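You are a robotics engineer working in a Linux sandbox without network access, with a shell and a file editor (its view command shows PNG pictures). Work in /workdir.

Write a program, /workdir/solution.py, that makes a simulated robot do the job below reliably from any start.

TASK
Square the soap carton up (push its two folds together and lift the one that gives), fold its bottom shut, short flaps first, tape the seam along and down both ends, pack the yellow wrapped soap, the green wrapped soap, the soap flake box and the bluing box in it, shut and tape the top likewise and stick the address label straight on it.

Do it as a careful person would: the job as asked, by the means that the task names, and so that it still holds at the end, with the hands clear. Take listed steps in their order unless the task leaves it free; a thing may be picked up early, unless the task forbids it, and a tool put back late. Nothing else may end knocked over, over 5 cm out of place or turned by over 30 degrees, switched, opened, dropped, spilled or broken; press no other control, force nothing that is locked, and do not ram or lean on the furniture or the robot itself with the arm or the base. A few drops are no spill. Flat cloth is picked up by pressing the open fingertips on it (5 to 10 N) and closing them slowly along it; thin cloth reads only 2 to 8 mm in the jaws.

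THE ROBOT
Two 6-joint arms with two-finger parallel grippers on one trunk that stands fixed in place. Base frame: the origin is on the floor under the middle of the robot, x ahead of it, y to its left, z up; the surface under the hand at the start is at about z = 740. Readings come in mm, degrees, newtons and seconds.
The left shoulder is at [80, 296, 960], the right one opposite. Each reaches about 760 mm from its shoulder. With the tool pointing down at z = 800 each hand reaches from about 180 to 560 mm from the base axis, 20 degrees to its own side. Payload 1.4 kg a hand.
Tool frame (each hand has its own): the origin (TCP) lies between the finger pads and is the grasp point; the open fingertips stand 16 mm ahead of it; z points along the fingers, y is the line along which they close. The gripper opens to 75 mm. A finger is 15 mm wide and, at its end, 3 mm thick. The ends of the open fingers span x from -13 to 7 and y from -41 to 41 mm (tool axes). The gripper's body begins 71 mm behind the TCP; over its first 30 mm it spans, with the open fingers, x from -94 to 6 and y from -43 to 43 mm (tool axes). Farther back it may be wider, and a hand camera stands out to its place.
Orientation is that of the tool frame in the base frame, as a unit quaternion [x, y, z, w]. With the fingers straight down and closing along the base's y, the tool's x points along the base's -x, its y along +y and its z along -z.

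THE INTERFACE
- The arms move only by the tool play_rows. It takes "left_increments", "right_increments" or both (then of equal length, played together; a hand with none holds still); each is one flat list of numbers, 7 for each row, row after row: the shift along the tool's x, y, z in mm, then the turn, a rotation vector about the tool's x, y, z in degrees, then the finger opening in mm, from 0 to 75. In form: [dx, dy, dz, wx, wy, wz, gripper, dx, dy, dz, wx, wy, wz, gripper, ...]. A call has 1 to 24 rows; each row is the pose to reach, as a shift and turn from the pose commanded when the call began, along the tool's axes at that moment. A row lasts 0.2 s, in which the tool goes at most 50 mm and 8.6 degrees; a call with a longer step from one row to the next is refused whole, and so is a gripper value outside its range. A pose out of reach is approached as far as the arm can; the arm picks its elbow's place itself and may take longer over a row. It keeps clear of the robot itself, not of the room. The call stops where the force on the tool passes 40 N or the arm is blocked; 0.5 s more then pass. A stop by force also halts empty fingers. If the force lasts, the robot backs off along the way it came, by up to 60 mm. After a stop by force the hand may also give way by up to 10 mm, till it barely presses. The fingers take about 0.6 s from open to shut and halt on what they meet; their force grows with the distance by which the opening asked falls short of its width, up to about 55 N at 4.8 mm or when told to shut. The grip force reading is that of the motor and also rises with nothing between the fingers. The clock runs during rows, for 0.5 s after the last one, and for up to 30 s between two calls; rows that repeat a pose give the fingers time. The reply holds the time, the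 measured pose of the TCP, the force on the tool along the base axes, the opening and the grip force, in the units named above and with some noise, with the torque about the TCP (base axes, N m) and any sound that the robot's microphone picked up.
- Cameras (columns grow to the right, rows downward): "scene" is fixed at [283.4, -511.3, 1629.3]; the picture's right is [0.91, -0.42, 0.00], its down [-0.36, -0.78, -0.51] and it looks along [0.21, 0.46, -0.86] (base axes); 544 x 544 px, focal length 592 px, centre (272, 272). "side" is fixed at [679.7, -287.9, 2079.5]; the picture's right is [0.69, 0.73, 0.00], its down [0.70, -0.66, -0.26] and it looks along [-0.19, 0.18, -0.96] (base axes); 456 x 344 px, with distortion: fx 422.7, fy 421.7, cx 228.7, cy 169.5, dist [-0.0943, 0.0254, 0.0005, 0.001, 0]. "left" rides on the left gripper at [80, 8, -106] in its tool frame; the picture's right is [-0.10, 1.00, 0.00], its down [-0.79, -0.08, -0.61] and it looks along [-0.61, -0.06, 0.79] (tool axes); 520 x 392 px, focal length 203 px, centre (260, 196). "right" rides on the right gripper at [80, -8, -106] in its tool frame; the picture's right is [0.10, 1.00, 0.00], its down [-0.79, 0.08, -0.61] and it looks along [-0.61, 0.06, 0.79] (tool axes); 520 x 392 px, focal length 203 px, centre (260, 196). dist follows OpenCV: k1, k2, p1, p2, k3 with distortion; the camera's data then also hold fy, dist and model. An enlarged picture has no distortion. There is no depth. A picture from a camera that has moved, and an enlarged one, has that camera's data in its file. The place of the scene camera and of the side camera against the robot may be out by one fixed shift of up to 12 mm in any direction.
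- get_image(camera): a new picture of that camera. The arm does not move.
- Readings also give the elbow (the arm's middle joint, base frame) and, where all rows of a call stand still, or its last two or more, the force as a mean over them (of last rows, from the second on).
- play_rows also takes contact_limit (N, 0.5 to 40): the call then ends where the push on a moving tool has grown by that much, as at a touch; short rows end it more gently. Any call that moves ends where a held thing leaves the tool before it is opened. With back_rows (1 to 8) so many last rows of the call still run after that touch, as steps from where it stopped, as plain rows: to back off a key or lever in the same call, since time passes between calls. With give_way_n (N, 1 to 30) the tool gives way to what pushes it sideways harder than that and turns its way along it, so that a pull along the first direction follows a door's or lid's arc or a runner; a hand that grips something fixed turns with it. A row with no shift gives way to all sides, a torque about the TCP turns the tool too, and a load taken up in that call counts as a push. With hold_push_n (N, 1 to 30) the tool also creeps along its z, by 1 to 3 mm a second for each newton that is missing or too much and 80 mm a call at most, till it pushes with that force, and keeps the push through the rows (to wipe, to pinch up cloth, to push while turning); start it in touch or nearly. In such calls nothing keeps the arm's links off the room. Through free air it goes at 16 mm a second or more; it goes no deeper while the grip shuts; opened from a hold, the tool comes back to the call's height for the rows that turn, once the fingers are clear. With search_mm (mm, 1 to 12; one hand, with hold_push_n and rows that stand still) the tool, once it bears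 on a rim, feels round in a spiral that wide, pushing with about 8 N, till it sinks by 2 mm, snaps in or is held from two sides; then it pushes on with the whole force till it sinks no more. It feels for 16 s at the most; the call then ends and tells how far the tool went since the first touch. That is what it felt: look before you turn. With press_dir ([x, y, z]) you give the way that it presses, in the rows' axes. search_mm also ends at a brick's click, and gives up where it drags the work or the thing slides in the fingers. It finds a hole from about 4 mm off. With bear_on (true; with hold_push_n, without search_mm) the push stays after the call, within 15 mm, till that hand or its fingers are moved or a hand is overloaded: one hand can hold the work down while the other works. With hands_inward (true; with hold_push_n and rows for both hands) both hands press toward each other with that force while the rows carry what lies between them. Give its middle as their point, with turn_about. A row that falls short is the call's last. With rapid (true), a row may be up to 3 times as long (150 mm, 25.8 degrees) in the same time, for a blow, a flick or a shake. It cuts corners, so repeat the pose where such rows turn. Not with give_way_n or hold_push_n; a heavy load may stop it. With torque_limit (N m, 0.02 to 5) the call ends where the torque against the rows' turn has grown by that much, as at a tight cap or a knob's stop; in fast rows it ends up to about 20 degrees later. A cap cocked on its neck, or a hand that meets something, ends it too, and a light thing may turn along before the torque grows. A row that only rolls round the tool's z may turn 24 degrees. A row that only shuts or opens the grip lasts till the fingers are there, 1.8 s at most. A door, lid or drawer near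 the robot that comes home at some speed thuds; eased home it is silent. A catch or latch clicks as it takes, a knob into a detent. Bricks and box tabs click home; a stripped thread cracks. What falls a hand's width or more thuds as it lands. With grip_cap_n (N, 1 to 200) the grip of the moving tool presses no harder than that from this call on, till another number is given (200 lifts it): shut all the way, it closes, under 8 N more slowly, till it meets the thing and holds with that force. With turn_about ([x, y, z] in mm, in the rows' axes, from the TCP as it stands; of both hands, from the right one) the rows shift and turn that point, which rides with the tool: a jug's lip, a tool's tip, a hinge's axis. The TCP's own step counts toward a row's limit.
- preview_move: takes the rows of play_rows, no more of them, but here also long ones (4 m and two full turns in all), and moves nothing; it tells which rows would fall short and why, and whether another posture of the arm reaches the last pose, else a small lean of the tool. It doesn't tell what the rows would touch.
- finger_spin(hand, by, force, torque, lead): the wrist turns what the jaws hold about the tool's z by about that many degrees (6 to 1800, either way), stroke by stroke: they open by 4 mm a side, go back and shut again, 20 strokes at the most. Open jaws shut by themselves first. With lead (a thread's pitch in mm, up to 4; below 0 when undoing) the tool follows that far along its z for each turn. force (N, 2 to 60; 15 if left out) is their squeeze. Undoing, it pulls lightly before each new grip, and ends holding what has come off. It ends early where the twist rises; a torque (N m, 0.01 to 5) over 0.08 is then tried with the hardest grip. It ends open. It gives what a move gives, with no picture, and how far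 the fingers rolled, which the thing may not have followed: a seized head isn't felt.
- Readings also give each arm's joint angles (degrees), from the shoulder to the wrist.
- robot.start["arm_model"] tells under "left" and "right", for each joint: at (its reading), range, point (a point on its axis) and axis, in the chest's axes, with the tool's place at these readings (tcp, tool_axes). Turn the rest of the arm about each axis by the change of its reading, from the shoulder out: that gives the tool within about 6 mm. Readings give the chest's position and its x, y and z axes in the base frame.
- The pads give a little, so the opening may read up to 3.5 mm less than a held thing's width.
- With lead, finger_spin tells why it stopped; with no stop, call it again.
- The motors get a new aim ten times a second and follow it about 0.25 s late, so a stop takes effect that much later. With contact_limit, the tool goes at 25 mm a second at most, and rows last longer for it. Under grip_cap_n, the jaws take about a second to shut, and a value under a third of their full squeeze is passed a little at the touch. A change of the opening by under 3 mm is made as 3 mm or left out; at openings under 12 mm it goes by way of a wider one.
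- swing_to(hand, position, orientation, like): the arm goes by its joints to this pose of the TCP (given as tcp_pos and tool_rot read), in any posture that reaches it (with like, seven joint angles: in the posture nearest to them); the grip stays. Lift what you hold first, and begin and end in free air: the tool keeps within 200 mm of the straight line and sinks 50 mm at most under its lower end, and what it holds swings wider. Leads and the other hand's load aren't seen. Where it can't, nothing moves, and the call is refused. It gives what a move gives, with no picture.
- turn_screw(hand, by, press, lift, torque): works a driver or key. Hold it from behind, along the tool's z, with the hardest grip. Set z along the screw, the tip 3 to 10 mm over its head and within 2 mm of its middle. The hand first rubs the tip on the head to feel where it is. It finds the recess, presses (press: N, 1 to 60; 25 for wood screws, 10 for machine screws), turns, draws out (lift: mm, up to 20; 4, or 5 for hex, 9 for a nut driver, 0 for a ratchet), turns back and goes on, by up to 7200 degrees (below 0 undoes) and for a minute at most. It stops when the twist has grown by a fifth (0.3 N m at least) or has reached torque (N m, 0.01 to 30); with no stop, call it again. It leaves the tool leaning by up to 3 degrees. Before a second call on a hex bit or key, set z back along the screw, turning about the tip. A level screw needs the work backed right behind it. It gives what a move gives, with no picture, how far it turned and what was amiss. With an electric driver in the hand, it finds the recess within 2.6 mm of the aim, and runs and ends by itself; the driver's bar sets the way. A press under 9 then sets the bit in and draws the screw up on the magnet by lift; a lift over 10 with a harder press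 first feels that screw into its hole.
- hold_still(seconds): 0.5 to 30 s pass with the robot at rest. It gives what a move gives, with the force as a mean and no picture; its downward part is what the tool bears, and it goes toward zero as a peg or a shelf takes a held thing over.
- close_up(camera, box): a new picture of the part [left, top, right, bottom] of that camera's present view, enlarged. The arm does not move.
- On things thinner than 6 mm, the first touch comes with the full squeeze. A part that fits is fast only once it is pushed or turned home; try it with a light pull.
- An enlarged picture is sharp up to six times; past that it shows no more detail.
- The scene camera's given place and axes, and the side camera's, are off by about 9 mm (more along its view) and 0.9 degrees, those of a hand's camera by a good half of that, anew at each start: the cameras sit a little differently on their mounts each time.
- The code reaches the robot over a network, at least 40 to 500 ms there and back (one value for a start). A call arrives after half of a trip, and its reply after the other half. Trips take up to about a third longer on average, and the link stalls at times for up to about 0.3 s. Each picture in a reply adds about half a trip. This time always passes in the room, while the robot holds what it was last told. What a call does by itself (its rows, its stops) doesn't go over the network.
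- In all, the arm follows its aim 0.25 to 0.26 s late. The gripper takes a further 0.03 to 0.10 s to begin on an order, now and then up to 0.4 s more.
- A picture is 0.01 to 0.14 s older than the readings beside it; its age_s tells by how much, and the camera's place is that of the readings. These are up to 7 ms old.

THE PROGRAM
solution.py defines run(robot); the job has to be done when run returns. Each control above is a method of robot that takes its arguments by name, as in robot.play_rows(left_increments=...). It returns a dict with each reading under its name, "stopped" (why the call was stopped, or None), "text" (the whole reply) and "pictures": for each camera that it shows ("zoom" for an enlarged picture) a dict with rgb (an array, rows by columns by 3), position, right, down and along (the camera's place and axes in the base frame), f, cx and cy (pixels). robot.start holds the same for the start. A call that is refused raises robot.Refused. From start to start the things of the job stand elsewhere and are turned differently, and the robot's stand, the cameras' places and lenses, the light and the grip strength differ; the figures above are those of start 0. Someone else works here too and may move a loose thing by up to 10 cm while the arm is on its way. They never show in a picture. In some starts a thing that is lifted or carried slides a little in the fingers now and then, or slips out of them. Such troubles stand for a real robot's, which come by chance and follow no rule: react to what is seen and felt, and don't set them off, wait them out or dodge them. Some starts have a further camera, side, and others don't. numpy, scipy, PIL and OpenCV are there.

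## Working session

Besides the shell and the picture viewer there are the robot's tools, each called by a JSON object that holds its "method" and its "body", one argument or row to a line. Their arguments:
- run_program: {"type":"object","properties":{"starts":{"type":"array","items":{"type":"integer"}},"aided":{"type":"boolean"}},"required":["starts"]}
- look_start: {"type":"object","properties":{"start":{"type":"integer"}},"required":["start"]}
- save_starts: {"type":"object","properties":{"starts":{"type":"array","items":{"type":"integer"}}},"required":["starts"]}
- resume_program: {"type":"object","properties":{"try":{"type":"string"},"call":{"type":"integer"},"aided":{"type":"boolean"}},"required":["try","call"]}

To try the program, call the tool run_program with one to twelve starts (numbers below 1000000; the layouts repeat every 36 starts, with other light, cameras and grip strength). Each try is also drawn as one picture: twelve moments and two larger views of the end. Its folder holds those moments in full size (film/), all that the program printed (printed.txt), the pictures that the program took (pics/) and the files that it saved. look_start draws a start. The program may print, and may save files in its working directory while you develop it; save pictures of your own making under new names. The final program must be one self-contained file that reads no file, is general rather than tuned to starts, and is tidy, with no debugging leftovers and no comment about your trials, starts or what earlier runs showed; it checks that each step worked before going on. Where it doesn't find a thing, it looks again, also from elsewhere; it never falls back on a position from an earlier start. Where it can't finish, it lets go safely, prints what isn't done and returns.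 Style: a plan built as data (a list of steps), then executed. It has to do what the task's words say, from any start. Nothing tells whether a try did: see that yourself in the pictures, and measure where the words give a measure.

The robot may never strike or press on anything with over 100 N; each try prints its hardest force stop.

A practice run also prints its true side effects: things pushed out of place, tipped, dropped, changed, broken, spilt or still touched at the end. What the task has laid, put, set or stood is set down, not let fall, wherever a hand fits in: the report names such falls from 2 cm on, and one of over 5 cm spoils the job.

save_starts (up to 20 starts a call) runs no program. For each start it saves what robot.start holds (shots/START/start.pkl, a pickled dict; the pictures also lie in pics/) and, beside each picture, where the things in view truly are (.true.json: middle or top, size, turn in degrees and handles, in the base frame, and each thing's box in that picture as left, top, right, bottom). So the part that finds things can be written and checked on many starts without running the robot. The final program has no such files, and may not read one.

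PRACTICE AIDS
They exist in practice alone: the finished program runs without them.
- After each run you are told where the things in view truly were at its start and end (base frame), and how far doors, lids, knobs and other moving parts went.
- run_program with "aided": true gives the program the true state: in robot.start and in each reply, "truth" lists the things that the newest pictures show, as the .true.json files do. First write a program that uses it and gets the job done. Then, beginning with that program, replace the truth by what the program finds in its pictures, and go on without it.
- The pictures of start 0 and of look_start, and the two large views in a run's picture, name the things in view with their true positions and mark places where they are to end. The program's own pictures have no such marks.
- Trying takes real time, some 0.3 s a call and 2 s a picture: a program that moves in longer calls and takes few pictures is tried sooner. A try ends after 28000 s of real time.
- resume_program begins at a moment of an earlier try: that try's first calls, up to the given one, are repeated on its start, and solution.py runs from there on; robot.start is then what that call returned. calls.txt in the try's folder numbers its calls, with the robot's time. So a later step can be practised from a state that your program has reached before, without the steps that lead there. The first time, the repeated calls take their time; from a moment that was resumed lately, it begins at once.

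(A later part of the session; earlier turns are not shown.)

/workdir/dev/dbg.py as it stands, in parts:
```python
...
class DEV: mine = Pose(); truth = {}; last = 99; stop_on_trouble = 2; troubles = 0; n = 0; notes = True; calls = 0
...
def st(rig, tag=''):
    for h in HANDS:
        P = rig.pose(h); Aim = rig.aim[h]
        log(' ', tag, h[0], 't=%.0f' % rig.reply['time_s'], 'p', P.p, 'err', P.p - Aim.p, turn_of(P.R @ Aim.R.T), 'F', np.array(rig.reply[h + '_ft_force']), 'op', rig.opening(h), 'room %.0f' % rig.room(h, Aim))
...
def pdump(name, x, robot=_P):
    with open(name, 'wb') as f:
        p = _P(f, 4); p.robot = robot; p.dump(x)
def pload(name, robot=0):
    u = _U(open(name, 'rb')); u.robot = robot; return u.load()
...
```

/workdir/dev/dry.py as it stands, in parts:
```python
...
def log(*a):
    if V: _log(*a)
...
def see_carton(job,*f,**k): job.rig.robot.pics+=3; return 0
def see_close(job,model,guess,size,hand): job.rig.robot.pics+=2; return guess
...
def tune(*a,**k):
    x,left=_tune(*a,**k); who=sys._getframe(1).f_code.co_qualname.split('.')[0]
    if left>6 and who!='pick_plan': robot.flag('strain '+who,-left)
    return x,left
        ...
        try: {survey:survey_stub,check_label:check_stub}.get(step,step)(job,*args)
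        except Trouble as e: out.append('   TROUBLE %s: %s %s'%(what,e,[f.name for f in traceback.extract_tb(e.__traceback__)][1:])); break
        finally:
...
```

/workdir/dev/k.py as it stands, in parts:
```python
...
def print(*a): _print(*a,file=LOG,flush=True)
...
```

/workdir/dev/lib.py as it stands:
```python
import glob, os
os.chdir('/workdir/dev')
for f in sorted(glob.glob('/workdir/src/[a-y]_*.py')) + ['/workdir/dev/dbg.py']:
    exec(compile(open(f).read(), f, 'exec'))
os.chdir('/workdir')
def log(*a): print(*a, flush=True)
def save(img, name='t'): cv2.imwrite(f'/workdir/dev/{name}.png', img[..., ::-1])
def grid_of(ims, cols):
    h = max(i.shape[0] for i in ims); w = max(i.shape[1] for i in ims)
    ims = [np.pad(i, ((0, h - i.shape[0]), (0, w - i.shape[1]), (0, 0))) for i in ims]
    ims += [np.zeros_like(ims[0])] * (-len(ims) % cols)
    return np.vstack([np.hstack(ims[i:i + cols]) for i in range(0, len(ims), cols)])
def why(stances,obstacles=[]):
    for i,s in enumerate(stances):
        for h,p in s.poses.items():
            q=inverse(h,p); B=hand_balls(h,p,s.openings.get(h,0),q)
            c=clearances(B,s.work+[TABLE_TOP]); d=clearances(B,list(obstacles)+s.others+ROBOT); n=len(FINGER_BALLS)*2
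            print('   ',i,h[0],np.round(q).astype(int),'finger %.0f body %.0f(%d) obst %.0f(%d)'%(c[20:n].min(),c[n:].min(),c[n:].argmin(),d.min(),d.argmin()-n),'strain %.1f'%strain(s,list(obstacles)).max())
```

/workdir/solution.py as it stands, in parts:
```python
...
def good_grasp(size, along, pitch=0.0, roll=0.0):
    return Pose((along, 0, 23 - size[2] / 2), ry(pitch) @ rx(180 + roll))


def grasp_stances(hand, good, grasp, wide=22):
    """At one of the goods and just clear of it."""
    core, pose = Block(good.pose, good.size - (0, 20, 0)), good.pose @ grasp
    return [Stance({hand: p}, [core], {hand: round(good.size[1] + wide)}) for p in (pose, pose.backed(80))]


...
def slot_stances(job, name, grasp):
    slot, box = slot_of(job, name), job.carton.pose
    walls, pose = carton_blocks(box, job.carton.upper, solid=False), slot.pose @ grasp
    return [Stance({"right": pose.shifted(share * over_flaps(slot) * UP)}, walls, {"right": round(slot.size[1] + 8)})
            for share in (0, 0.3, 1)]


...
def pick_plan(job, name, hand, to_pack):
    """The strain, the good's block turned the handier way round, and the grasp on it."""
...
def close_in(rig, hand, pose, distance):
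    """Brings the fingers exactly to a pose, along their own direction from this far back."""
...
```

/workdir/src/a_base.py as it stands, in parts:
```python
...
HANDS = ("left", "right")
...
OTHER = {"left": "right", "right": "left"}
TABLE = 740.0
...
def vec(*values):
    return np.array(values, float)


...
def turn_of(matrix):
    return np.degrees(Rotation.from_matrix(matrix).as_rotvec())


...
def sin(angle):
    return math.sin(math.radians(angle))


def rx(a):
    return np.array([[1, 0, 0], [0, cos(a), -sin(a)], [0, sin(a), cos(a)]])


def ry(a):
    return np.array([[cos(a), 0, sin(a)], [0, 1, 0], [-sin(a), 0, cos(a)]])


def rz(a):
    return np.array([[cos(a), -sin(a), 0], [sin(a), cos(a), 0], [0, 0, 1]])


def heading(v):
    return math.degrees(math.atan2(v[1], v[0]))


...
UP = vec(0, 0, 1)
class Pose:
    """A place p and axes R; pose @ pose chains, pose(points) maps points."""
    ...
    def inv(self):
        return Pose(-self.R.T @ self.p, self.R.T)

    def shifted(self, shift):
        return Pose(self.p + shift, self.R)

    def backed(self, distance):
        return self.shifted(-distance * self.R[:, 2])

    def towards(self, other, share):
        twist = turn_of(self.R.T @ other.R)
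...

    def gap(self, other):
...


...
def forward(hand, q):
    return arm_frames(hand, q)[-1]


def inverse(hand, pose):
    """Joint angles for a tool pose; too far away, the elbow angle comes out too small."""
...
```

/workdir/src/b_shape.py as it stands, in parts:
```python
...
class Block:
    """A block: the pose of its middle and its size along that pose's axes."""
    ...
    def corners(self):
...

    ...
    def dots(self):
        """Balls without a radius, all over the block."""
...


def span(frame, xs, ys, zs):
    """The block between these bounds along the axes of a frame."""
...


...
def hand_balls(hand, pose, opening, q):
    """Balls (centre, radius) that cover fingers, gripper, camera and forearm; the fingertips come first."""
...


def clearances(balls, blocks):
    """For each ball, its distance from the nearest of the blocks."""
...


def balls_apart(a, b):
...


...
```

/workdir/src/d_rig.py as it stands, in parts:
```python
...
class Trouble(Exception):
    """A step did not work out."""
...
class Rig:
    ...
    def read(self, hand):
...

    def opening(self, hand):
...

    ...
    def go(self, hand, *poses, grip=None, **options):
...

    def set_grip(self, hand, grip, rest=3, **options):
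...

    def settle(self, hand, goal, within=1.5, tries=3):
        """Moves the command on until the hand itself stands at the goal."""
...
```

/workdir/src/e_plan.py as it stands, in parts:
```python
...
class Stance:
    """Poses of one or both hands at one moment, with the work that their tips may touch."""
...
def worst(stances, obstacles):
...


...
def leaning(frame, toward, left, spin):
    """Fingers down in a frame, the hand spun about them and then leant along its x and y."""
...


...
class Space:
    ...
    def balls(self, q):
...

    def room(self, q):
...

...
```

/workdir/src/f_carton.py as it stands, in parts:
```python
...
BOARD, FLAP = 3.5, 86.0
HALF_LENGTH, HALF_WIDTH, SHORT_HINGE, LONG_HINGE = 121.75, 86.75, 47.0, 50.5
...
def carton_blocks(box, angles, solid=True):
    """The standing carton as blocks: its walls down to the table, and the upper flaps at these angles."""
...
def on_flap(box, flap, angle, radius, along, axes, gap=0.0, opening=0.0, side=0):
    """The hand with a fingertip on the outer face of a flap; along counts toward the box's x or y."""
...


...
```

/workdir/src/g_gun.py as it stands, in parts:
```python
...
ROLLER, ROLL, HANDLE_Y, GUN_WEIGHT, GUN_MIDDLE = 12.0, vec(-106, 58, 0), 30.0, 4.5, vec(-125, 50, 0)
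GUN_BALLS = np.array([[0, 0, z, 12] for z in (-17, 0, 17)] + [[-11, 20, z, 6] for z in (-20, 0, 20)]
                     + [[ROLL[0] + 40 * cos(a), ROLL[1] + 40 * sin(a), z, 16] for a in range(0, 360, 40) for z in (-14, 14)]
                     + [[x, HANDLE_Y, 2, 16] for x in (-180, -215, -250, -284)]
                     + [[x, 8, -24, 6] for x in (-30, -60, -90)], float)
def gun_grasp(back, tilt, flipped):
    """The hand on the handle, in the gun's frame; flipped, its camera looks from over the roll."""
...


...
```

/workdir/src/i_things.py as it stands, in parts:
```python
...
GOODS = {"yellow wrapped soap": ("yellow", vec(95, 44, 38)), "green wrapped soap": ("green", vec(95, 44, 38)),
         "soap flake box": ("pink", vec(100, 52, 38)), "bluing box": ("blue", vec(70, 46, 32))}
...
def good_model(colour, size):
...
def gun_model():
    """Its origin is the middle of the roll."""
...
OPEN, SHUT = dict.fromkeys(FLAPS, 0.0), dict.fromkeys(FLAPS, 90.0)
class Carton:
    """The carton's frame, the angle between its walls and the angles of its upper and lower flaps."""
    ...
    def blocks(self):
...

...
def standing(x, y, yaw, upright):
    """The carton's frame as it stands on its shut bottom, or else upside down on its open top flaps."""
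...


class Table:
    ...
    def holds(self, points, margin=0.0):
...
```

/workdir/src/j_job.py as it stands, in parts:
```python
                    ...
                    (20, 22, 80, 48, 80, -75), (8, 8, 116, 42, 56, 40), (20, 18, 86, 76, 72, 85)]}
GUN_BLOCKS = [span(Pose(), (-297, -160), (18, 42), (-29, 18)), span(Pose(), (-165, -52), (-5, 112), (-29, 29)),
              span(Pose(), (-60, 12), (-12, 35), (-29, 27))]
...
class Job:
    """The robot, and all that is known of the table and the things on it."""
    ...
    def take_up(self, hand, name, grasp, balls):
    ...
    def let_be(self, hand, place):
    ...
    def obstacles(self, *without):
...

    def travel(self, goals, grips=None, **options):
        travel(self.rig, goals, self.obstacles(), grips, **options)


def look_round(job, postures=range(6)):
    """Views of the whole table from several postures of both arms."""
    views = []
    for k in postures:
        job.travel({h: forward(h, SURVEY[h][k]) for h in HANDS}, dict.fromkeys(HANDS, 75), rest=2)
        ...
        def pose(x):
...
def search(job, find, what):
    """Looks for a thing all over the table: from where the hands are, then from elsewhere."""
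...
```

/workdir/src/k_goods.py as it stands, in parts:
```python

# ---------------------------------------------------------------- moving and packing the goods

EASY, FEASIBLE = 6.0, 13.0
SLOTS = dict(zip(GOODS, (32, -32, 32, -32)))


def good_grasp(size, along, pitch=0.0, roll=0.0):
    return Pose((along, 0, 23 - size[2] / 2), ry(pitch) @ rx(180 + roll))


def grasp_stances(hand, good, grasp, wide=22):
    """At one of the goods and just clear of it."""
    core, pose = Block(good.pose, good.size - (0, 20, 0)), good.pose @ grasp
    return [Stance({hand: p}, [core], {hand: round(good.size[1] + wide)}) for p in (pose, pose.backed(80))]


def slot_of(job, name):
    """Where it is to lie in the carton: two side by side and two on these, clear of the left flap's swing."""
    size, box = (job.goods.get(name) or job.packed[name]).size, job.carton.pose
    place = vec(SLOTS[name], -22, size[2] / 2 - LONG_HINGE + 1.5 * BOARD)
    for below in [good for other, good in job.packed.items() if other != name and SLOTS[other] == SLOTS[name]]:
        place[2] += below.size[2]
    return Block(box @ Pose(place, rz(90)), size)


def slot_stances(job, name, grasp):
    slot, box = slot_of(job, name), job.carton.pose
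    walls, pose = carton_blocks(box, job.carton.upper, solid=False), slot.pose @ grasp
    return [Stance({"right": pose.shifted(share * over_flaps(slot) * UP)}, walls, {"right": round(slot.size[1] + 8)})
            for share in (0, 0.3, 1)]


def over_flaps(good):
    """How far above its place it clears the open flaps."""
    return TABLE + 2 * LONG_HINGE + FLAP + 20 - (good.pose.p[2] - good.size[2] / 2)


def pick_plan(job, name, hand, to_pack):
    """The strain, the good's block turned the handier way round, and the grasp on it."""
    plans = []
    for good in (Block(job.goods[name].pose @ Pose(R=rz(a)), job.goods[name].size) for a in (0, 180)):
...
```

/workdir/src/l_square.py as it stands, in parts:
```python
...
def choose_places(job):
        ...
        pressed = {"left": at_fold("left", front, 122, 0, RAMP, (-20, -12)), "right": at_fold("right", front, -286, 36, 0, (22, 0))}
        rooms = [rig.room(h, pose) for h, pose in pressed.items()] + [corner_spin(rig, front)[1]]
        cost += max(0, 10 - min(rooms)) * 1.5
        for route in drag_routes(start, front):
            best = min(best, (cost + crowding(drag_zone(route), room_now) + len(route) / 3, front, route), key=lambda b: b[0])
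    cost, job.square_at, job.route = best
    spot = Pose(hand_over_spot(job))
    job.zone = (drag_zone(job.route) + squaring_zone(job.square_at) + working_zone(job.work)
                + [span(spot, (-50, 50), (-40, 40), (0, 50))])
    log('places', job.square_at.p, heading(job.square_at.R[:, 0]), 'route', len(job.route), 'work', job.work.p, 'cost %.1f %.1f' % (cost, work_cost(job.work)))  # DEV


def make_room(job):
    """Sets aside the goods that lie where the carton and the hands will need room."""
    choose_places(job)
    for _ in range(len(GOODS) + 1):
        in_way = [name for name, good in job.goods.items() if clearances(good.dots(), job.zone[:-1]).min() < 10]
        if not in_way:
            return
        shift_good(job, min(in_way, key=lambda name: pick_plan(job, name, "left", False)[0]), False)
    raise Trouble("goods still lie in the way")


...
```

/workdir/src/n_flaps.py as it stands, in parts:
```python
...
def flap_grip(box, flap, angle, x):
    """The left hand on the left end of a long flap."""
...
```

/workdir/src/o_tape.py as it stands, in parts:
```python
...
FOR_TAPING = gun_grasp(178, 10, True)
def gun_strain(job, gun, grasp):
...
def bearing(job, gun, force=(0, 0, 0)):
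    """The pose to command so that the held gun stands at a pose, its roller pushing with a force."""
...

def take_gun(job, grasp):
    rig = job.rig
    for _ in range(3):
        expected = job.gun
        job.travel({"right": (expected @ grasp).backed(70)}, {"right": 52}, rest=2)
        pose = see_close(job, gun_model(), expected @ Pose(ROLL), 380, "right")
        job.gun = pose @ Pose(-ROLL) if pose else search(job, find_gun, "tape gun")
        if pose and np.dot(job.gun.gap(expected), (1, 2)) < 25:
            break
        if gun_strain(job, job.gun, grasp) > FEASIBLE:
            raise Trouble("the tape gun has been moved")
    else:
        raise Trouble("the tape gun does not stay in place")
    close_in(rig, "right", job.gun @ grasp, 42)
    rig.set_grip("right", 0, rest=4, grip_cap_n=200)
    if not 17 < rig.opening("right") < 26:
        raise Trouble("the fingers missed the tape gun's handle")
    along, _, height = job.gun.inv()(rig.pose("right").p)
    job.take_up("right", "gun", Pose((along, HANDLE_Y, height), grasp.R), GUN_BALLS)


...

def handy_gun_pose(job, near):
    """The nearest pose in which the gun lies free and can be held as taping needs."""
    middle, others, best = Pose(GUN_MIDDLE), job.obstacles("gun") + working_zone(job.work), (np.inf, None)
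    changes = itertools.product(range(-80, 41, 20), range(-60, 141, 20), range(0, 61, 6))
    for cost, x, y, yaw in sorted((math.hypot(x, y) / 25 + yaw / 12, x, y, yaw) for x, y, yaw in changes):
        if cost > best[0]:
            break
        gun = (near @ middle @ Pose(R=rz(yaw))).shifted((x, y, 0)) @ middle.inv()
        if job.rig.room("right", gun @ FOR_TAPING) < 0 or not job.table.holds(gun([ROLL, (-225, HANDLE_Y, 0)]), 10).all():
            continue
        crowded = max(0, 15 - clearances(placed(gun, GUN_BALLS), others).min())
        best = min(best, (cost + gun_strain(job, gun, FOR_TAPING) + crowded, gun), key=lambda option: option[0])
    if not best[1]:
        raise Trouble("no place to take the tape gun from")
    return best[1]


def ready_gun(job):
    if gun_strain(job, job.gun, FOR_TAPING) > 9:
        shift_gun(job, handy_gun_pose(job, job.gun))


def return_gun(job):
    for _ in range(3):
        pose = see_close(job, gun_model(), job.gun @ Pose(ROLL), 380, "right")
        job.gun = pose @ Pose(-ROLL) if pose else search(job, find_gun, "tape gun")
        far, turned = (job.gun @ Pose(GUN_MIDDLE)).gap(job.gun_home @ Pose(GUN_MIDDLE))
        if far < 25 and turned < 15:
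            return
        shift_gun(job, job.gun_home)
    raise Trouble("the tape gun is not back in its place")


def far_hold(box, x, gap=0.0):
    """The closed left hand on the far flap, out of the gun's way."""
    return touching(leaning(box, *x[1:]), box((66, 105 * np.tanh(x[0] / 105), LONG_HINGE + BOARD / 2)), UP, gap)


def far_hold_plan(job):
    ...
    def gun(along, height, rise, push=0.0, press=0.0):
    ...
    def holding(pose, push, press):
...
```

```bash
cd /workdir && cat > dev/g1.py <<'E'
exec(open('/workdir/dev/lib.py').read())
for L in (31,19,23,29,30,32,4,15):
    job=Job.__new__(Job); job.__dict__.update(pload('dev/jobs/%d.pkl'%L))
    print(L,job.gun.p,round(heading(job.gun.R[:,0])),'near',job.table.near,[round(b.pose.p[0]-150) for b in job.clutter])
    for g in (gun_grasp(228,0,False),gun_grasp(228,25,False),gun_grasp(260,25,False),FOR_TAPING):
        why([Stance({'right':job.gun@g},openings={'right':52})],job.obstacles('gun'))
E
python3 dev/g1.py; grep -n "gun" dev/tp.py | head -30
```

```text
31 [ 638.2 -654.3  769. ] 26 near 247.5 [808, 768, 776, 808, 704, 704, 704, 704, 704, 704, 712, 728, 728, 728, 736]
    0 r [-46  85 -16 110  90 -72] finger 35 body 86(0) obst 116(32) strain 92.4
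    0 r [-53  85   5  85  66 -78] finger 41 body 78(16) obst 116(32) strain 61.5
    0 r [-56  85   8  84  65 -81] finger 41 body 78(16) obst 117(32) strain 57.6
    0 r [-52  86   1  90  80 102] finger 30 body 71(0) obst 111(32) strain 66.9
19 [ 649.8 -705.4  769. ] -3 near 292.5 [836, 812, 820, 852, 852, 740, 740, 756, 764, 780, 820, 780, 780, 788, 788]
    0 r [-42  85   4  91  90 -38] finger 35 body 86(0) obst 44(-34) strain 63.1
    0 r [-47  56  73  33  73 -41] finger 41 body 78(16) obst 48(-40) strain 0.0
    0 r [-50  51  82  29  72 -44] finger 41 body 78(16) obst 65(-34) strain 0.0
    0 r [-46  62  64  48  83 137] finger 30 body 71(0) obst 42(-33) strain 50.2
23 [ 666.  -740.2  769. ] 8 near 277.5 [830, 806, 814, 838, 694, 694, 694, 702, 702, 710, 710, 758, 758, 758, 766]
    0 r [-46  86 -44 138  90 -54] finger 35 body 86(0) obst 84(-24) strain 135.0
    0 r [-52  85   4  78  69 -57] finger 41 body 78(16) obst 82(-24) strain 62.7
    0 r [-55  80  23  65  68 -60] finger 41 body 78(16) obst 85(-36) strain 34.3
    0 r [-51  86  -7  95  81 121] finger 30 body 71(0) obst 80(-9) strain 79.0
29 [ 586.3 -643.3  769. ] 31 near 202.5 [754, 722, 730, 762, 762, 674, 674, 674, 674, 674, 674, 674, 674, 682, 682]
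    0 r [-49  85   8  87  90 -80] finger 35 body 86(0) obst 103(-2) strain 57.2
    0 r [-57  81  21  77  65 -88] finger 41 body 78(16) obst 130(32) strain 37.0
    0 r [-61  85  13  83  65 -92] finger 41 body 78(16) obst 120(32) strain 49.2
    0 r [-56  82  22  76  80  93] finger 30 body 71(0) obst 120(-47) strain 36.3
30 [ 602.9 -618.3  769. ] 24 near 192.5 [744, 712, 720, 752, 680, 680, 680, 680, 680, 688, 752, 672, 672, 672, 680]
    0 r [-45  69  46  65  90 -69] finger 35 body 86(0) obst 74(-10) strain 0.3
    0 r [-53  59  64  50  66 -76] finger 41 body 78(16) obst 86(-34) strain 0.0
    0 r [-57  58  66  51  65 -80] finger 41 body 78(16) obst 105(-18) strain 0.0
    0 r [-52  62  61  54  80 104] finger 30 body 71(0) obst 72(-37) strain 0.2
32 [ 612.5 -680.2  769. ] 19 near 252.5 [812, 780, 780, 812, 676, 676, 684, 700, 708, 772, 812, 724, 724, 724, 732]
    0 r [-48  85  -1  96  90 -68] finger 35 body 86(0) obst 115(32) strain 71.2
    0 r [-56  72  40  62  66 -74] finger 41 body 78(16) obst 150(-12) strain 9.4
    0 r [-59  69  45  61  66 -77] finger 41 body 78(16) obst 155(32) strain 2.1
    0 r [-55  77  32  68  80 106] finger 30 body 71(0) obst 140(-15) strain 20.4
4 [ 691.8 -642.6  769. ] 28 near 287.5 [824, 808, 816, 848, 728, 728, 736, 736, 736, 736, 760, 768, 768, 776, 784]
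    0 r [-41  86 -47 142  90 -70] finger 35 body 86(0) obst 77(-2) strain 139.7
    0 r [-48  85 -22 110  66 -75] finger 41 body 78(16) obst 106(-18) strain 101.3
    0 r [-51  85 -17 108  65 -78] finger 41 body 78(16) obst 115(32) strain 95.2
    0 r [-48  86 -26 118  80 105] finger 30 body 71(0) obst 81(-47) strain 108.7
15 [ 605.4 -556.8  769. ] 10 near 242.5 [786, 754, 762, 802, 802, 730, 730, 730, 738, 738, 738, 714, 722, 722, 730]
    0 r [-36  50  83  47  90 -46] finger 35 body 86(0) obst 87(-2) strain 0.0
    0 r [-44  38 106  20  70 -51] finger 41 body 78(16) obst 96(-34) strain 0.0
    0 r [-47  35 111  20  69 -55] finger 41 body 78(16) obst 110(-18) strain 0.0
    0 r [-43  42 101  30  82 128] finger 30 body 71(0) obst 87(-37) strain 36.0
1:def true_gun(rig,cams=('right','scene')):
3:        g=truth(rig,cam,quiet=True).get('red tape gun')
5:def gun_blocks(G): return [Block(G@Pose((-141.5,50.5,0)),(307,125,58))]
17:    g=D.get('red tape gun',{}); K=box_of(D); L=job.box.inv()@G
20:        if 'tape' in k and 'gun' not in k: log('    ',t)
31:        return [Stance({'left':far_hold(box,x),'right':G@job.T},W,{'right':22},placed(G,GUN_BALLS)) for y,h,r in ((40,12,85),(123,12,46),(136,-48,42),(190,25,50)) for G in [gun_at(box,y,h,r)]]
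34:    rig=job.rig; box=job.box; A=lambda y,h,r,F=(0,0,0): gp(job,gun_at(box,y,h-3,r),F)
44:    rig=job.rig; box=job.box; A=lambda y,h,r,F=(0,0,0): gp(job,gun_at(box,y,h-3+job.top-12,r),F)
57:def lay_gun(job,blocks):
61:    rig.set_grip('right',52); rig.held['right']=np.zeros((0,4)); P=G@job.T; rig.go('right',P.shifted(-70*P.R[:,2]),step=25); job.G=true_gun(rig)
```

```bash
cd /workdir && python3 - <<'E'
p='src/o_tape.py'; s=open(p).read()
a=s.index('def take_gun'); b=s.index('def handy_gun_pose')
s=s[:a]+'''def rolled(gun, roll):
    """The gun turned about its handle, and how high it then has to be lifted to rest on its edge."""
    return gun @ Pose((0, HANDLE_Y, 0), rx(roll)) @ Pose((0, -HANDLE_Y, 0)), 82 * abs(sin(roll)) * UP


def find_gun_again(job):
    """Whether the gun is still about where it was."""
    expected = job.gun
    pose = see_close(job, gun_model(), expected @ Pose(ROLL), 380, "right")
    job.gun = pose @ Pose(-ROLL) if pose else search(job, find_gun, "tape gun")
    return pose and np.dot(job.gun.gap(expected), (1, 2)) < 25


def take_gun(job, grasp, roll=0.0):
    rig = job.rig
    job.travel({"right": (rolled(job.gun, roll)[0] @ grasp).backed(70)}, {"right": 52}, rest=2)
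    if not find_gun_again(job):
        raise Trouble("the tape gun has been moved")
    gun, lift = rolled(job.gun, roll)
    close_in(rig, "right", gun @ grasp, 42)
    along, _, height = gun.inv()(rig.pose("right").p)
    rig.set_grip("right", 30, rest=1, grip_cap_n=200)
    rig.go("right", rig.aim["right"].shifted(lift / 2), grip=0, rest=4)
    if not 17 < rig.opening("right") < 29:
        raise Trouble("the fingers missed the tape gun's handle")
    job.take_up("right", "gun", Pose((along, HANDLE_Y, height), grasp.R), GUN_BALLS)


def release_gun(job, gun, roll=0.0):
    rig, pose = job.rig, rolled(gun, roll)[0] @ job.holding["right"][1]
    rig.go("right", pose.shifted(rolled(gun, roll)[1] / 2 - UP), step=10, rest=1)
    rig.set_grip("right", 52, may_stop=True)
    job.let_be("right", gun)
    rig.go("right", pose.backed(75), step=25)


def lay_gun(job, gun):
    job.travel({"right": bearing(job, gun.shifted(50 * UP))})
    job.rig.go("right", bearing(job, gun.shifted(8 * UP)), step=12)
    release_gun(job, gun)


def shift_gun(job, goal, slack=0.0):
    """Slides the gun to the goal, give or take the slack; where it lies far out, the hand leans and tips it."""
    middle = Pose(GUN_MIDDLE)

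    def eased(x):
        dx, dy, yaw = slack * np.tanh(x[4:])
        return goal @ middle @ Pose((dx, dy, 0), rz(0.75 * yaw)) @ middle.inv()

    def stances(x):
        return [Stance({"right": (rolled(gun, roll)[0] @ gun_grasp(*x[:2], False)).backed(back)}, openings={"right": 52})
                for gun, roll in ((job.gun, x[2]), (eased(x), x[3])) for back in (0, 70)]

    x, left = tune(stances, (232, 10, 0, 0, 0, 0, 0), (5, 12, 4, 2, 0.5, 0.5, 0.5), job.obstacles("gun"))
    log('  shift gun', x, round(left, 1), np.array(job.gun.gap(goal)))  # DEV
    take_gun(job, gun_grasp(*x[:2], False), x[2])
    first, last = (Pose.shifted(*rolled(gun, roll)) @ middle for gun, roll in ((job.gun, x[2]), (eased(x), x[3])))
    way = [first.towards(last, k) @ middle.inv() @ job.holding["right"][1] for k in np.linspace(0, 1, 6)]
    job.rig.go("right", *[pose.shifted(3 * UP) for pose in way], step=15, spin=6, rest=1)
    job.rig.settle("right", way[-1].shifted(UP), within=3, tries=2)
    release_gun(job, eased(x), x[3])


'''+s[b:]
a=s.index('def ready_gun'); b=s.index('def far_hold(')
s=s[:a]+'''def ready_gun(job):
    for _ in range(3):
        if gun_strain(job, job.gun, FOR_TAPING) < 10:
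            return
        shift_gun(job, handy_gun_pose(job, job.gun))
        find_gun_again(job)
    raise Trouble("the tape gun does not come to lie within reach")


def return_gun(job):
    for attempt in range(3):
        find_gun_again(job)
        far, turned = (job.gun @ Pose(GUN_MIDDLE)).gap(job.gun_home @ Pose(GUN_MIDDLE))
        log('  gun from home', round(far), round(turned))  # DEV
        if far < (38 if attempt else 25) and turned < (23 if attempt else 15):
            return
        shift_gun(job, job.gun_home, 22 / (1 + attempt / 2))
    raise Trouble("the tape gun is not back in its place")


'''+s[b:]
s=s.replace("changes = itertools.product(range(-80, 41, 20), range(-60, 141, 20), range(0, 61, 6))","changes = itertools.product(range(-140, 41, 20), range(-60, 161, 20), range(-12, 67, 6))").replace("yaw / 12, x, y, yaw)","abs(yaw) / 12, x, y, yaw)")
open(p,'w').write(s)

p='src/j_job.py'; s=open(p).read()
s=s.replace('''    def travel(self, goals, grips=None, **options):
        travel(''','''    def travel(self, goals, grips=None, **options):
        """Takes hands to their goals; an idle hand that would be in the way goes to rest."""
        for hand, goal in list(goals.items()):
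            idle = OTHER[hand] not in goals and not (self.keeping or self.pressing)
            wanted = np.vstack([hand_balls(hand, p, 75, inverse(hand, p)) for p in (goal, goal.backed(-80))])
            if idle and balls_apart(wanted, self.rig.balls(OTHER[hand])).min() < 60:
                goals = {**goals, OTHER[hand]: REST[OTHER[hand]]}
        travel(''')
s=s.replace('''GUN_BLOCKS = [''','''REST = {"left": forward("left", (-5, 2, 98, 72, 90, 0)), "right": forward("right", (-18, 2, 98, 72, 90, 0))}
GUN_BLOCKS = [''')
open(p,'w').write(s)
E
cat > dev/t1.py <<'E'
exec(open('/workdir/dev/lib.py').read())
print({h:REST[h].p for h in HANDS})
E
python3 dev/t1.py; export OMP_NUM_THREADS=1 OPENBLAS_NUM_THREADS=1; time V=1 python3 dev/dry.py 31 2>&1 | tail -n +26
```

```text
{'left': array([329.8, 323.6, 996.3]), 'right': array([ 317.5, -383.7,  996.3])}
    t 23 cpu 0.4
--- fold the bottom's near long flap
  grip near [ 5.9 61.7 96.4] 0.3
    t 24 cpu 0.6
--- tape the bottom
  shift gun [232.5  22.9  -7.8   0.    0.    0.    0. ] 0.4 [44.7  0. ]
  pressed l t=253 p [333.5 -57.8 871.3] err [-1.3  1.6 -6.4] [ 0.9 -0.  -0.5] F [0 0 0] op 55.0 room 44
  pressed r t=253 p [ 370.7 -704.2  836.5] err [ 0.2 -2.8  7. ] [-0.6 -0.6  0.2] F [0 0 0] op 52.0 room 17
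  far hold [ 60.  40.  40. -60.] 0.0
    t 142 cpu 4.0
--- turn it upright
  pinch left [ 52.6  37.6 -18.2] 0.2
  pinch right [ 58.8  39.5 -18.1] 0.0
    t 26 cpu 1.3
--- pack the yellow wrapped soap
layout 31 sim 420 s, 69 pics, cpu 21
   turn it bottom up: {'limit r J4': 0}
   fold the bottom's short flaps: {'limit r J4': 0}
   tape the bottom: {'limit l J3': 0, 'limit l J4': 0}
   TROUBLE pack the yellow wrapped soap: no way to take hold of the yellow wrapped soap ['pack', 'pick']
real	0m21.877s
user	0m21.796s
sys	0m0.081s
```

```bash
cd /workdir && python3 - <<'E'
p='dev/dry.py'; s=open(p).read()
s=s.replace("except Trouble as e: out.append(","except Trouble as e: pdump('dev/dry%d.pkl'%LAYOUT,job,robot); out.append(")
open(p,'w').write(s)
E
export OMP_NUM_THREADS=1 OPENBLAS_NUM_THREADS=1; python3 dev/dry.py 31 >/dev/null; cat > dev/t1.py <<'E'
exec(open('/workdir/dev/lib.py').read())
job=pload('dev/dry31.pkl'); name='yellow wrapped soap'
print(job.goods[name].pose.p,heading(job.goods[name].pose.R[:,0]),job.carton.upper)
l,good,grasp=pick_plan(job,name,'right',True); print(l,heading(good.pose.R[:,0]),grasp.p,turn_of(grasp.R@rx(180)))
why(grasp_stances('right',good,grasp),job.obstacles(name)); why(slot_stances(job,name,grasp),job.obstacles(name,'carton'))
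for pitch in (-20,-10,0,10,20):
  for along in (0,13):
    print(pitch,along); why(slot_stances(job,name,good_grasp(good.size,along,pitch)),job.obstacles(name,'carton'))
E
python3 dev/t1.py
```

```text
[442.5  37.5 759. ] 140.0 {'left': 0.0, 'right': 0.0, 'far': 0.0, 'near': 0.0}
25.696201467026018 140.0 [-8.5  0.   4. ] [-2.7 14.4  0.3]
    0 r [ 40  63  57  54 104  79] finger 21 body 45(10) obst 0(-5) strain 13.6
    1 r [ 42  56  52  67 104  81] finger 80 body 122(10) obst -2(-3) strain 16.4
    0 r [ 16  41  97  34 103  70] finger 4 body -10(26) obst 108(16) strain 24.9
    1 r [ 16  35  93  45 103  70] finger 4 body 13(11) obst 154(16) strain 8.4
    2 r [ 16  30  68  75 103  70] finger 61 body 105(11) obst 157(32) strain 0.0
-20 0
    0 r [ 6 58 73 59 73 59] finger -10 body -34(27) obst 107(26) strain 49.3
    1 r [ 6 52 70 68 73 59] finger -10 body -15(2) obst 107(26) strain 26.7
    2 r [ 6 50 41 99 73 59] finger 46 body 74(2) obst 109(26) strain 34.1
-20 13
    0 r [ 7 57 76 57 72 61] finger 1 body -27(26) obst 115(26) strain 42.2
    1 r [ 7 50 73 67 72 61] finger 1 body -13(15) obst 115(26) strain 25.4
    2 r [ 7 47 47 96 72 61] finger 46 body 73(2) obst 117(26) strain 30.0
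-10 0
    0 r [ 9 52 81 52 81 63] finger -4 body -30(26) obst 122(26) strain 45.4
    1 r [ 9 46 77 62 81 63] finger -4 body -13(15) obst 122(26) strain 25.1
    2 r [ 9 43 49 92 81 63] finger 51 body 90(2) obst 128(26) strain 23.6
-10 13
    0 r [10 51 83 50 81 65] finger 1 body -26(26) obst 130(26) strain 41.2
    1 r [10 45 79 60 81 65] finger 1 body -0(15) obst 130(26) strain 12.1
    2 r [10 41 53 90 81 65] finger 51 body 90(2) obst 135(26) strain 21.0
0 0
    0 r [12 47 87 46 90 67] finger 1 body -24(26) obst 138(16) strain 38.7
    1 r [12 41 83 56 90 67] finger 1 body 4(15) obst 139(26) strain 11.0
    2 r [12 38 56 86 90 67] finger 56 body 105(5) obst 147(26) strain 14.9
0 13
    0 r [14 46 89 45 90 69] finger 1 body -24(26) obst 129(16) strain 39.1
    1 r [14 40 84 55 90 69] finger 1 body 9(11) obst 146(26) strain 11.0
    2 r [14 37 59 85 90 69] finger 56 body 105(8) obst 155(26) strain 13.4
10 0
    0 r [16 44 92 41 99 70] finger 1 body -17(26) obst 112(16) strain 32.3
    1 r [16 38 88 51 99 70] finger 1 body 9(2) obst 155(32) strain 11.0
    2 r [16 34 62 81 99 70] finger 59 body 104(11) obst 156(32) strain 7.6
10 13
    0 r [ 17  43  93  40 100  72] finger 1 body -18(26) obst 104(16) strain 32.7
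    1 r [ 17  37  89  51 100  72] finger 1 body 4(16) obst 154(32) strain 11.0
    2 r [ 17  33  64  81 100  72] finger 59 body 104(11) obst 156(32) strain 7.1
20 0
    0 r [ 20  42  96  37 109  74] finger 1 body -16(26) obst 86(16) strain 30.9
    1 r [ 20  35  92  47 109  74] finger 1 body -1(16) obst 135(16) strain 13.1
    2 r [ 20  30  67  77 109  74] finger 61 body 102(11) obst 156(32) strain 1.4
20 13
    0 r [ 21  41  97  37 109  76] finger 1 body -17(26) obst 78(16) strain 31.5
    1 r [ 21  35  93  48 109  76] finger 1 body -14(16) obst 130(16) strain 26.1
    2 r [ 21  30  68  77 109  76] finger 61 body 102(11) obst 155(32) strain 1.9
```

```bash
cd /workdir && cat > dev/t1.py <<'E'
exec(open('/workdir/dev/lib.py').read())
job=pload('dev/dry31.pkl'); size=vec(95,44,38); ob=job.carton.blocks()
print('     '+' '.join('%7d'%y for y in range(200,-41,-30)))
for x in range(500,239,-25):
    row=[]
    for y in range(200,-41,-30):
        best=(99,0); n=0
        for yaw in range(0,360,20):
            g=Block(Pose((x,y,759),rz(yaw)),size)
            if clearances(g.dots(),ob).min()<25: continue
            s=min(worst(grasp_stances('right',g,good_grasp(size,10,p)),ob) for p in (0,10))
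            l=min(worst(grasp_stances('left',Block(g.pose@Pose(R=rz(a)),size),good_grasp(size,8,0)),ob) for a in (0,180))
            s=max(s,l); n+=s<5; best=min(best,(s,yaw))
        row.append('%2d/%d %3d'%(best[0],n,best[1]) if best[0]<30 else '   -    ')
    print(x,' '.join(row))
print({k:(g.pose.p,round(heading(g.pose.R[:,0]))) for k,g in job.goods.items()},job.table.near,job.feeder.p)
E
python3 dev/t1.py
```

```text
         200     170     140     110      80      50      20     -10     -40
500    -        -        -        -        -        -        -        -        -    
475    -        -        -        -        -        -        -        -        -    
450    -        -        -        -        -      2/2 220 21/0 160    -        -    
425    -        -        -        -      6/0 220  0/4 180    -        -        -    
400    -        -        -     15/0 240  0/7 180  0/3 180 24/0 200    -        -    
375    -        -        -      0/4 200  0/9 140  0/4 180 12/0 220    -        -    
350    -        -      6/0 240  0/11 160  0/10 140  0/4 180  0/1 240    -        -    
325    -        -      0/7 200  0/11 140  0/11 140  0/4 200  0/2 240 23/0 200    -    
300    -      7/0 240  0/8 140  0/11 140  0/11 140  0/11 160  0/3 220  4/1 240    -    
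275    -      0/3 240  0/8 140  0/10 140  0/10 140  0/9 140  0/4 220  0/1 220 13/0 240
250 19/0 240  2/2 260  2/2 280  0/3 240  0/3 240  2/3 280  4/2 280  6/0 220 11/0 220
{'yellow wrapped soap': (array([442.5,  37.5, 759. ]), 140), 'green wrapped soap': (array([336. ,  42.5, 759. ]), -88), 'soap flake box': (array([322.5, 157.5, 759. ]), -160), 'bluing box': (array([478.5, 154.5, 756. ]), 66)} 247.5 [630.2  59.  815. ]
```

```bash
cd /workdir && python3 - <<'E'
p='src/k_goods.py'
open(p,'w').write('''
# ---------------------------------------------------------------- moving and packing the goods

EASY, FEASIBLE = 6.0, 13.0
SLOTS = dict(zip(GOODS, (34, -34, 34, -34)))


def good_grasp(size, along, pitch=0.0):
    return Pose((along, 0, 23 - size[2] / 2), ry(pitch) @ rx(180))


def tipped(good, lean):
    """The pose of one of the goods as it is tipped onto a long edge."""
    return (good.pose @ Pose(R=rx(lean))).shifted(good.size[1] / 2 * abs(sin(lean)) * UP)


def grasp_stances(hand, good, grasp, lean=0.0):
    """At one of the goods and just clear of it."""
    core, pose = Block(good.pose, good.size - (0, 20, 0)), tipped(good, lean) @ grasp
    return [Stance({hand: p}, [core], {hand: round(good.size[1] + 22)}) for p in (pose, pose.backed(80))]


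def slot_of(job, name):
    """Where it is to lie in the carton: two side by side and two on these, clear of the left flap's swing."""
    size, box = job.goods[name].size, job.carton.pose
    place = vec(SLOTS[name], -22, size[2] / 2 - LONG_HINGE + 1.5 * BOARD)
    for below in [good for other, good in job.packed.items() if SLOTS[other] == SLOTS[name]]:
        place[2] += below.size[2]
    return Block(box @ Pose(place, rz(90)), size)


def over_flaps(good):
    """How far above its place it clears the open flaps."""
    return TABLE + 2 * LONG_HINGE + FLAP + 20 - (good.pose.p[2] - good.size[2] / 2)


def slot_stances(job, name, grasp, lean):
    slot = slot_of(job, name)
    walls, pose = carton_blocks(job.carton.pose, job.carton.upper, solid=False), tipped(slot, lean) @ grasp
    return [Stance({"right": pose.shifted(share * over_flaps(slot) * UP)}, walls, {"right": round(slot.size[1] + 8)})
            for share in (0, 0.3, 1)]


class PickPlan:
    """How a hand takes one of the goods: which way round, where, and leaning how far there and in the carton."""

    def __init__(self, job, name, hand, to_pack=False):
        plans = []
        for good in (Block(job.goods[name].pose @ Pose(R=rz(a)), job.goods[name].size) for a in (0, 180)):
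            def stances(x):
                grasp = good_grasp(good.size, *x[:2])
                for stance in grasp_stances(hand, good, grasp, x[2]):
                    stance.others = job.carton.blocks()
                    yield stance
                if to_pack:
                    yield from slot_stances(job, name, grasp, x[3])

            usual = (8 + 4 * to_pack, 4 * to_pack, 0, -SLOTS[name] / 5)
            x, left = tune(stances, usual, (6, 14, 4, 5), job.obstacles(name, "carton"))
            plans.append((left + np.abs(x[1:3]) @ (0.03, 0.15), good, x))
        self.strain, self.good, x = min(plans, key=lambda plan: plan[0])
        self.grasp, self.lean, self.packing_lean = good_grasp(self.good.size, *x[:2]), *x[2:]
        log('   plan', name[:6], hand, x, round(self.strain, 1))  # DEV


def pick(job, name, hand, to_pack=False):
    rig, colour = job.rig, GOODS[name][0]
    for _ in range(4):
        plan = PickPlan(job, name, hand, to_pack)
        good, grasp = plan.good, plan.grasp
        if plan.strain > FEASIBLE + 5:
            raise Trouble(f"no way to take hold of the {name}")
        job.travel({hand: (tipped(good, plan.lean) @ grasp).backed(80)}, {hand: round(good.size[1] + 22)}, rest=2)
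        pose = see_close(job, good_model(colour, good.size), good.pose, 110, hand)
        job.goods[name] = Block(pose, good.size) if pose else search(job, functools.partial(find_good, name=name), name)
        if pose and np.dot(pose.gap(good.pose), (1, 1)) < 18:
            break
    else:
        raise Trouble(f"the {name} does not stay in place")
    pose = tipped(job.goods[name], plan.lean)
    close_in(rig, hand, pose @ grasp, 40)
    rig.set_grip(hand, 0, rest=6, grip_cap_n=25)
    if not -6 < rig.opening(hand) - good.size[1] < 4:
        raise Trouble(f"the fingers missed the {name}")
    length, width, height = good.size
    balls = np.array([(x, 0, 0, max(width, height) / 2 + 2) for x in np.linspace(-1, 1, 4) * (length / 2 - 16)])
    job.take_up(hand, name, Pose(pose.inv()(rig.pose(hand).p) * (1, 0, 1), grasp.R), balls)
    rig.go(hand, rig.aim[hand].shifted(28 * UP), step=15)
    return plan


def close_in(rig, hand, pose, distance):
    """Brings the fingers exactly to a pose, along their own direction from this far back."""
    rig.go(hand, pose.backed(distance), step=25, rest=1)
    rig.settle(hand, pose.backed(distance))
    lag = rig.aim[hand].p - rig.pose(hand).p
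    rig.go(hand, pose.shifted(lag * (1, 1, 0)), step=14, rest=1)
    rig.settle(hand, pose, tries=2)


def put(job, hand, place, height, wide, lean=0.0):
    """Sets down what the hand holds, from this high above its place, and withdraws the same way."""
    rig, (name, grasp) = job.rig, job.holding[hand]
    pose, near = tipped(place, lean) @ grasp, min(height, 48)
    job.travel({hand: pose.shifted(height * UP)}, step=36, rest=1)
    rig.go(hand, pose.shifted(near * UP), step=25, rest=1)
    rig.settle(hand, pose.shifted(near * UP), tries=2)
    lag = rig.aim[hand].p - rig.pose(hand).p
    rig.go(hand, pose.shifted(lag * (1, 1, 0) - 2 * UP), step=12, rest=2)
    st(rig, 'put')  # DEV
    if rig.pose(hand).p[2] > pose.p[2] + 18:
        rig.go(hand, pose.shifted(height * UP), step=25)
        raise Trouble(f"something is in the way of the {name}")
    rig.set_grip(hand, round(place.size[1] + wide), rest=3, grip_cap_n=200, may_stop=True)
    job.let_be(hand, place)
    rig.go(hand, rig.aim[hand].shifted(50 * UP), step=15)
    rig.go(hand, pose.shifted(max(height, 75) * UP), step=30, rest=1)


def hand_over_spot(job):
    return vec(max(job.table.near + 62, 310), job.work.p[1] + 255, TABLE)


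def free_spot(job, name, grasp, for_right):
    """The free place on the table nearest to the hand-over spot where the left hand can set the good down:
    one from which the right hand can pack it, or else one outside the working zone. None if there is none."""
    size, obstacles = job.goods[name].size, job.obstacles(name)
    grid = job.table.grid(TABLE + size[2] / 2, 30, 15.0).reshape(-1, 3)
    grid = grid[np.argsort(np.linalg.norm(grid - hand_over_spot(job), axis=1))[:150 if for_right else 1500]]
    blocks = obstacles + ([] if for_right else [Block(b.pose, b.size - 26) for b in job.zone])
    grid = grid[clearances(np.column_stack([grid, np.full(len(grid), size[1] / 2)]), blocks) > 28]
    best = (EASY if for_right else FEASIBLE), None
    for place in grid[:400]:
        for yaw in range(0, 360, 20):
            good = Block(Pose(place, rz(yaw)), size)
            if job.rig.room("left", good.pose @ grasp) < 3:
                continue
            if clearances(good.dots(), blocks).min() < 28 or not job.table.holds(good.corners(), 12).all():
                continue
            strained = worst(grasp_stances("left", good, grasp), obstacles)
            if for_right and strained < best[0]:
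                turned = [Block(good.pose @ Pose(R=rz(a)), size) for a in (0, 180)]
                strained = max(strained, min(worst(grasp_stances("right", g, good_grasp(size, 12, 6)), obstacles) for g in turned))
            best = min(best, (strained, good), key=lambda option: option[0])
        if best[0] < 2:
            break
    return best[1]


def shift_good(job, name, for_right):
    pick(job, name, "left")
    spot = free_spot(job, name, job.holding["left"][1], for_right)
    if not spot:
        raise Trouble(f"no free place for the {name}")
    put(job, "left", spot, 28, 22)


def hand_over(job, name):
    """The left hand brings it within the right hand's reach, and first clears a place for that if need be."""
    others = sorted(set(job.goods) - {name}, key=lambda other: -math.dist(job.goods[other].pose.p, hand_over_spot(job)))
    while others and not free_spot(job, name, PickPlan(job, name, "left").grasp, True):
        shift_good(job, others.pop(), False)
    shift_good(job, name, True)


def pack(job, name):
    """The right hand lays it in the carton."""
    if PickPlan(job, name, "right", True).strain > EASY + 2:
        hand_over(job, name)
    see_carton(job)
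    lean = pick(job, name, "right", True).packing_lean
    slot = slot_of(job, name)
    put(job, "right", slot, over_flaps(slot), 9, lean)
    if not see_close(job, good_model(GOODS[name][0], slot.size), slot.pose, 110, "right"):
        raise Trouble(f"the {name} is not to be seen in the carton")
    job.packed[name] = job.goods.pop(name)
''')
p='src/l_square.py'; s=open(p).read()
s=s.replace('pick_plan(job, name, "left", False)[0]','PickPlan(job, name, "left").strain')
s=s.replace("span(spot, (-50, 50), (-40, 40), (0, 50))","span(spot, (-55, 55), (-55, 55), (0, 50))")
open(p,'w').write(s)
p='dev/dry.py'; s=open(p).read()
s=s.replace("who!='pick_plan'","who!='PickPlan'")
open(p,'w').write(s)
E
export OMP_NUM_THREADS=1 OPENBLAS_NUM_THREADS=1; time V=1 python3 dev/dry.py 31 2>&1 | tail -n +44 | grep -v "^  put"
```

```text
    t 142 cpu 6.6
--- turn it upright
  pinch left [ 52.6  37.6 -18.2] 0.2
  pinch right [ 58.8  39.5 -18.1] 0.0
    t 26 cpu 2.1
--- pack the yellow wrapped soap
   plan yellow right [-28.1  31.1 -31.9 -12.1] 16.9
   plan yellow left [ 8.   0.   0.  -6.8] 0.0
   plan green  left [ 9.8 10.8 -0.4  6.8] 0.5
   plan yellow left [ 8.   0.   0.  -6.8] 0.0
   plan yellow left [ 8.   0.   0.  -6.8] 0.0
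   plan yellow right [ 11.5   5.7   0.  -12.3] 0.5
    t 110 cpu 5.3
--- pack the green wrapped soap
   plan green  right [-16.2  19.8 -48.3   8.5] 30.5
   plan green  left [ 8.4  1.6 -0.   6.8] 0.1
   plan green  left [ 8.4  1.6 -0.   6.8] 0.1
   plan green  right [-13.2  21.    0.    8.5] 7.4
    t 76 cpu 4.6
--- pack the soap flake box
   plan soap f right [ 11.7   4.5  10.6 -14.5] 2.3
   plan soap f right [ 11.7   4.5  10.6 -14.5] 2.3
    t 47 cpu 2.3
--- pack the bluing box
   plan bluing right [-23.8  33.9  22.8  10.4] 12.6
   plan bluing left [8.  0.  0.  6.8] 0.0
   plan bluing right [-14.7  22.8   0.    9.1] 7.7
    t 71 cpu 3.4
--- fold the top's short flaps
  crease left [  0.   25.    0.    0.   15.    0.    5.4  -0.8   0.2 -37.3] 0.4
  keep [ -6.3 -11.9 -73.3] 17.3
    t 21 cpu 1.0
--- fold the top's far long flap
  grip far [22.4 56.1 97.7] 3.2
    t 23 cpu 0.3
--- fold the top's near long flap
  grip near [ 20.6  66.2 109.4] 8.6
    t 27 cpu 0.7
--- tape the top
  pressed l t=768 p [327.3 -49.7 789.9] err [-2.2  2.7 -6. ] [ 0.9 -0.  -0.5] F [0 0 0] op 55.0 room 61
  pressed r t=768 p [ 464.3 -284.3  961.8] err [ 5.5 -2.2 -2.3] [-0.  -1.1  0.2] F [0 0 0] op 0.0 room -1
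  far hold [ 60.  40.  40. -60.] 0.0
    t 109 cpu 3.1
--- put the tape gun back
  gun from home 45 0
  shift gun [232.3  22.7   0.8  -1.1  -0.    0.3  -0.6] 0.3 [44.7  0. ]
  gun from home 6 9
    t 28 cpu 0.7
--- stick the label on
  label grip l t=914 p [571.8  51.4 827.3] err [-1.9 -0.3  3. ] [-0.4 -0.5  0.3] F [0 0 0] op 0.4 room 43
  label grip r t=914 p [ 377.4 -719.6  836.8] err [ 0.7 -2.3  7.2] [-0.5 -0.8  0.2] F [0 0 0] op 52.0 room 14
  label off l t=918 p [522.4  47.  902.7] err [-3.2  1.3  1. ] [0.1 0.1 0.3] F [0 0 0] op 0.4 room 40
  label off r t=918 p [ 377.4 -719.6  836.8] err [ 0.7 -2.3  7.2] [-0.5 -0.8  0.2] F [0 0 0] op 52.0 room 14
    t 63 cpu 1.4
--- check the label
    t 5 cpu 0.3
layout 31 sim 964 s, 140 pics, cpu 48
   turn it bottom up: {'limit r J4': 0}
   fold the bottom's short flaps: {'limit r J4': 0}
   tape the bottom: {'limit l J3': 0, 'limit l J4': 0}
   pack the yellow wrapped soap: {'l~green w': -21}
   fold the top's short flaps: {'strain keeping_plan': -17}
   fold the top's far long flap: {'l~robot': -2}
   fold the top's near long flap: {'strain fold_long_flap': -9, 'l~robot': 3, 'limit r J4': 0}
   tape the top: {'limit r J4': 0, 'limit l J3': 0}
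   stick the label on: {'arms': 0}
real	0m49.361s
user	0m49.254s
sys	0m0.093s
```

```bash
cd /workdir && cat > dev/t1.py <<'E'
exec(open('/workdir/dev/lib.py').read())
job=pload('dev/dry31.pkl'); job.goods={}; job.clutter=[]; job.feeder=None; job.gun=None
job.carton=Carton(standing(420,-175,35,True),lower=SHUT); box=job.carton.pose
def pose(x, angle, gap=0.0): return on_flap(box, "right", angle, 34, -14, leaning(box, *x), gap)
for x in ((0,-32,-90),(-6,-12,-73)):
  why([Stance({"right": pose(x, angle, gap)}, carton_blocks(box, {"far": far, "near": near, "right": angle})) for angle, gap, far, near in ((0, 20, 0, 0), (0, 0, 0, 0), (92, 0, 45, 35), (92, 0, 72, 0))])
for flap,x in (('far',(20,62,96)),('near',(20,62,96)),('near',(20,66,109)),('near',(35,62,96))):
  print(flap,x); others = carton_blocks(box, {f: a for f, a in dict(left=88,right=88,far=0 if flap=='far' else 42,near=0).items() if f != flap})
  why([Stance({"left": flap_grip(box, flap, angle, x).backed(back)}, others, {"left": opening}) for angle, back, opening in ((0, 50, 30), (0, 0, 30), (35, 0, 4), (72, 0, 4), (45, 60, 25))])
E
python3 dev/t1.py
```

```text
    0 r [-13  79 -10 136  69  38] finger 40 body 66(9) obst 169(32) strain 89.7
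    1 r [-11  78   2 124  68  39] finger 20 body 47(11) obst 170(32) strain 71.4
    2 r [-7 63 49 91 67 43] finger 4 body 6(9) obst 164(32) strain 22.2
    3 r [-7 63 49 91 67 43] finger 6 body 31(9) obst 164(32) strain 22.2
    0 r [-9 55 49 81 77 29] finger 25 body 43(11) obst 160(32) strain 6.9
    1 r [-7 50 58 76 77 31] finger 5 body 30(11) obst 159(32) strain 0.5
    2 r [-3 43 77 63 77 35] finger -6 body 1(9) obst 159(32) strain 17.0
    3 r [-3 43 77 63 77 35] finger 5 body 20(9) obst 159(32) strain 1.3
far (20, 62, 96)
    0 l [ 36  12 134 -35  72  -7] finger 92 body 122(16) obst 139(16) strain 0.0
    1 l [ 38  23 124 -37  74  -6] finger 64 body 89(9) obst 156(32) strain 0.0
    2 l [ 52  26 131 -50  99 -34] finger 47 body 52(0) obst 114(24) strain 0.0
    3 l [ 62  47 130 -80 116 -70] finger 5 body 10(0) obst 12(24) strain 6.6
    4 l [ 59  19 145 -60 107 -42] finger 56 body 71(0) obst 88(27) strain 0.0
near (20, 62, 96)
    0 l [ 67  10 137 -37 101   4] finger 92 body 122(11) obst 8(16) strain 6.2
    1 l [ 65  21 127 -38 100   4] finger 64 body 88(11) obst 23(16) strain 0.0
    2 l [ 51  26 130 -50  74  32] finger 34 body 32(5) obst 32(16) strain 0.0
    3 l [ 41  47 128 -77  57  69] finger -6 body 9(2) obst 39(16) strain 18.2
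    4 l [ 43  20 144 -58  65  40] finger 41 body 79(5) obst 17(16) strain 0.0
near (20, 66, 109)
    0 l [ 67   7 140 -36 101   4] finger 102 body 127(16) obst 8(16) strain 5.6
    1 l [ 66  18 130 -38 100   4] finger 69 body 96(11) obst 16(16) strain 0.0
    2 l [ 50  24 134 -50  74  32] finger 39 body 43(5) obst 27(16) strain 0.0
    3 l [ 40  46 131 -79  56  69] finger 3 body 23(2) obst 34(16) strain 8.2
    4 l [ 42  17 146 -58  64  40] finger 52 body 93(5) obst 13(16) strain 0.6
near (35, 62, 96)
    0 l [ 65  10 120  -5  99   6] finger 104 body 124(11) obst 55(16) strain 0.0
    1 l [ 64  21 113  -9  98   5] finger 70 body 90(11) obst 39(16) strain 0.0
    2 l [ 48  25 118 -22  65  26] finger 30 body 24(8) obst 55(16) strain 0.0
    3 l [ 38  46 118 -58  40  63] finger -11 body -4(5) obst 65(16) strain 23.0
    4 l [ 39  18 128 -25  52  30] finger 27 body 67(5) obst 63(16) strain 0.0
```

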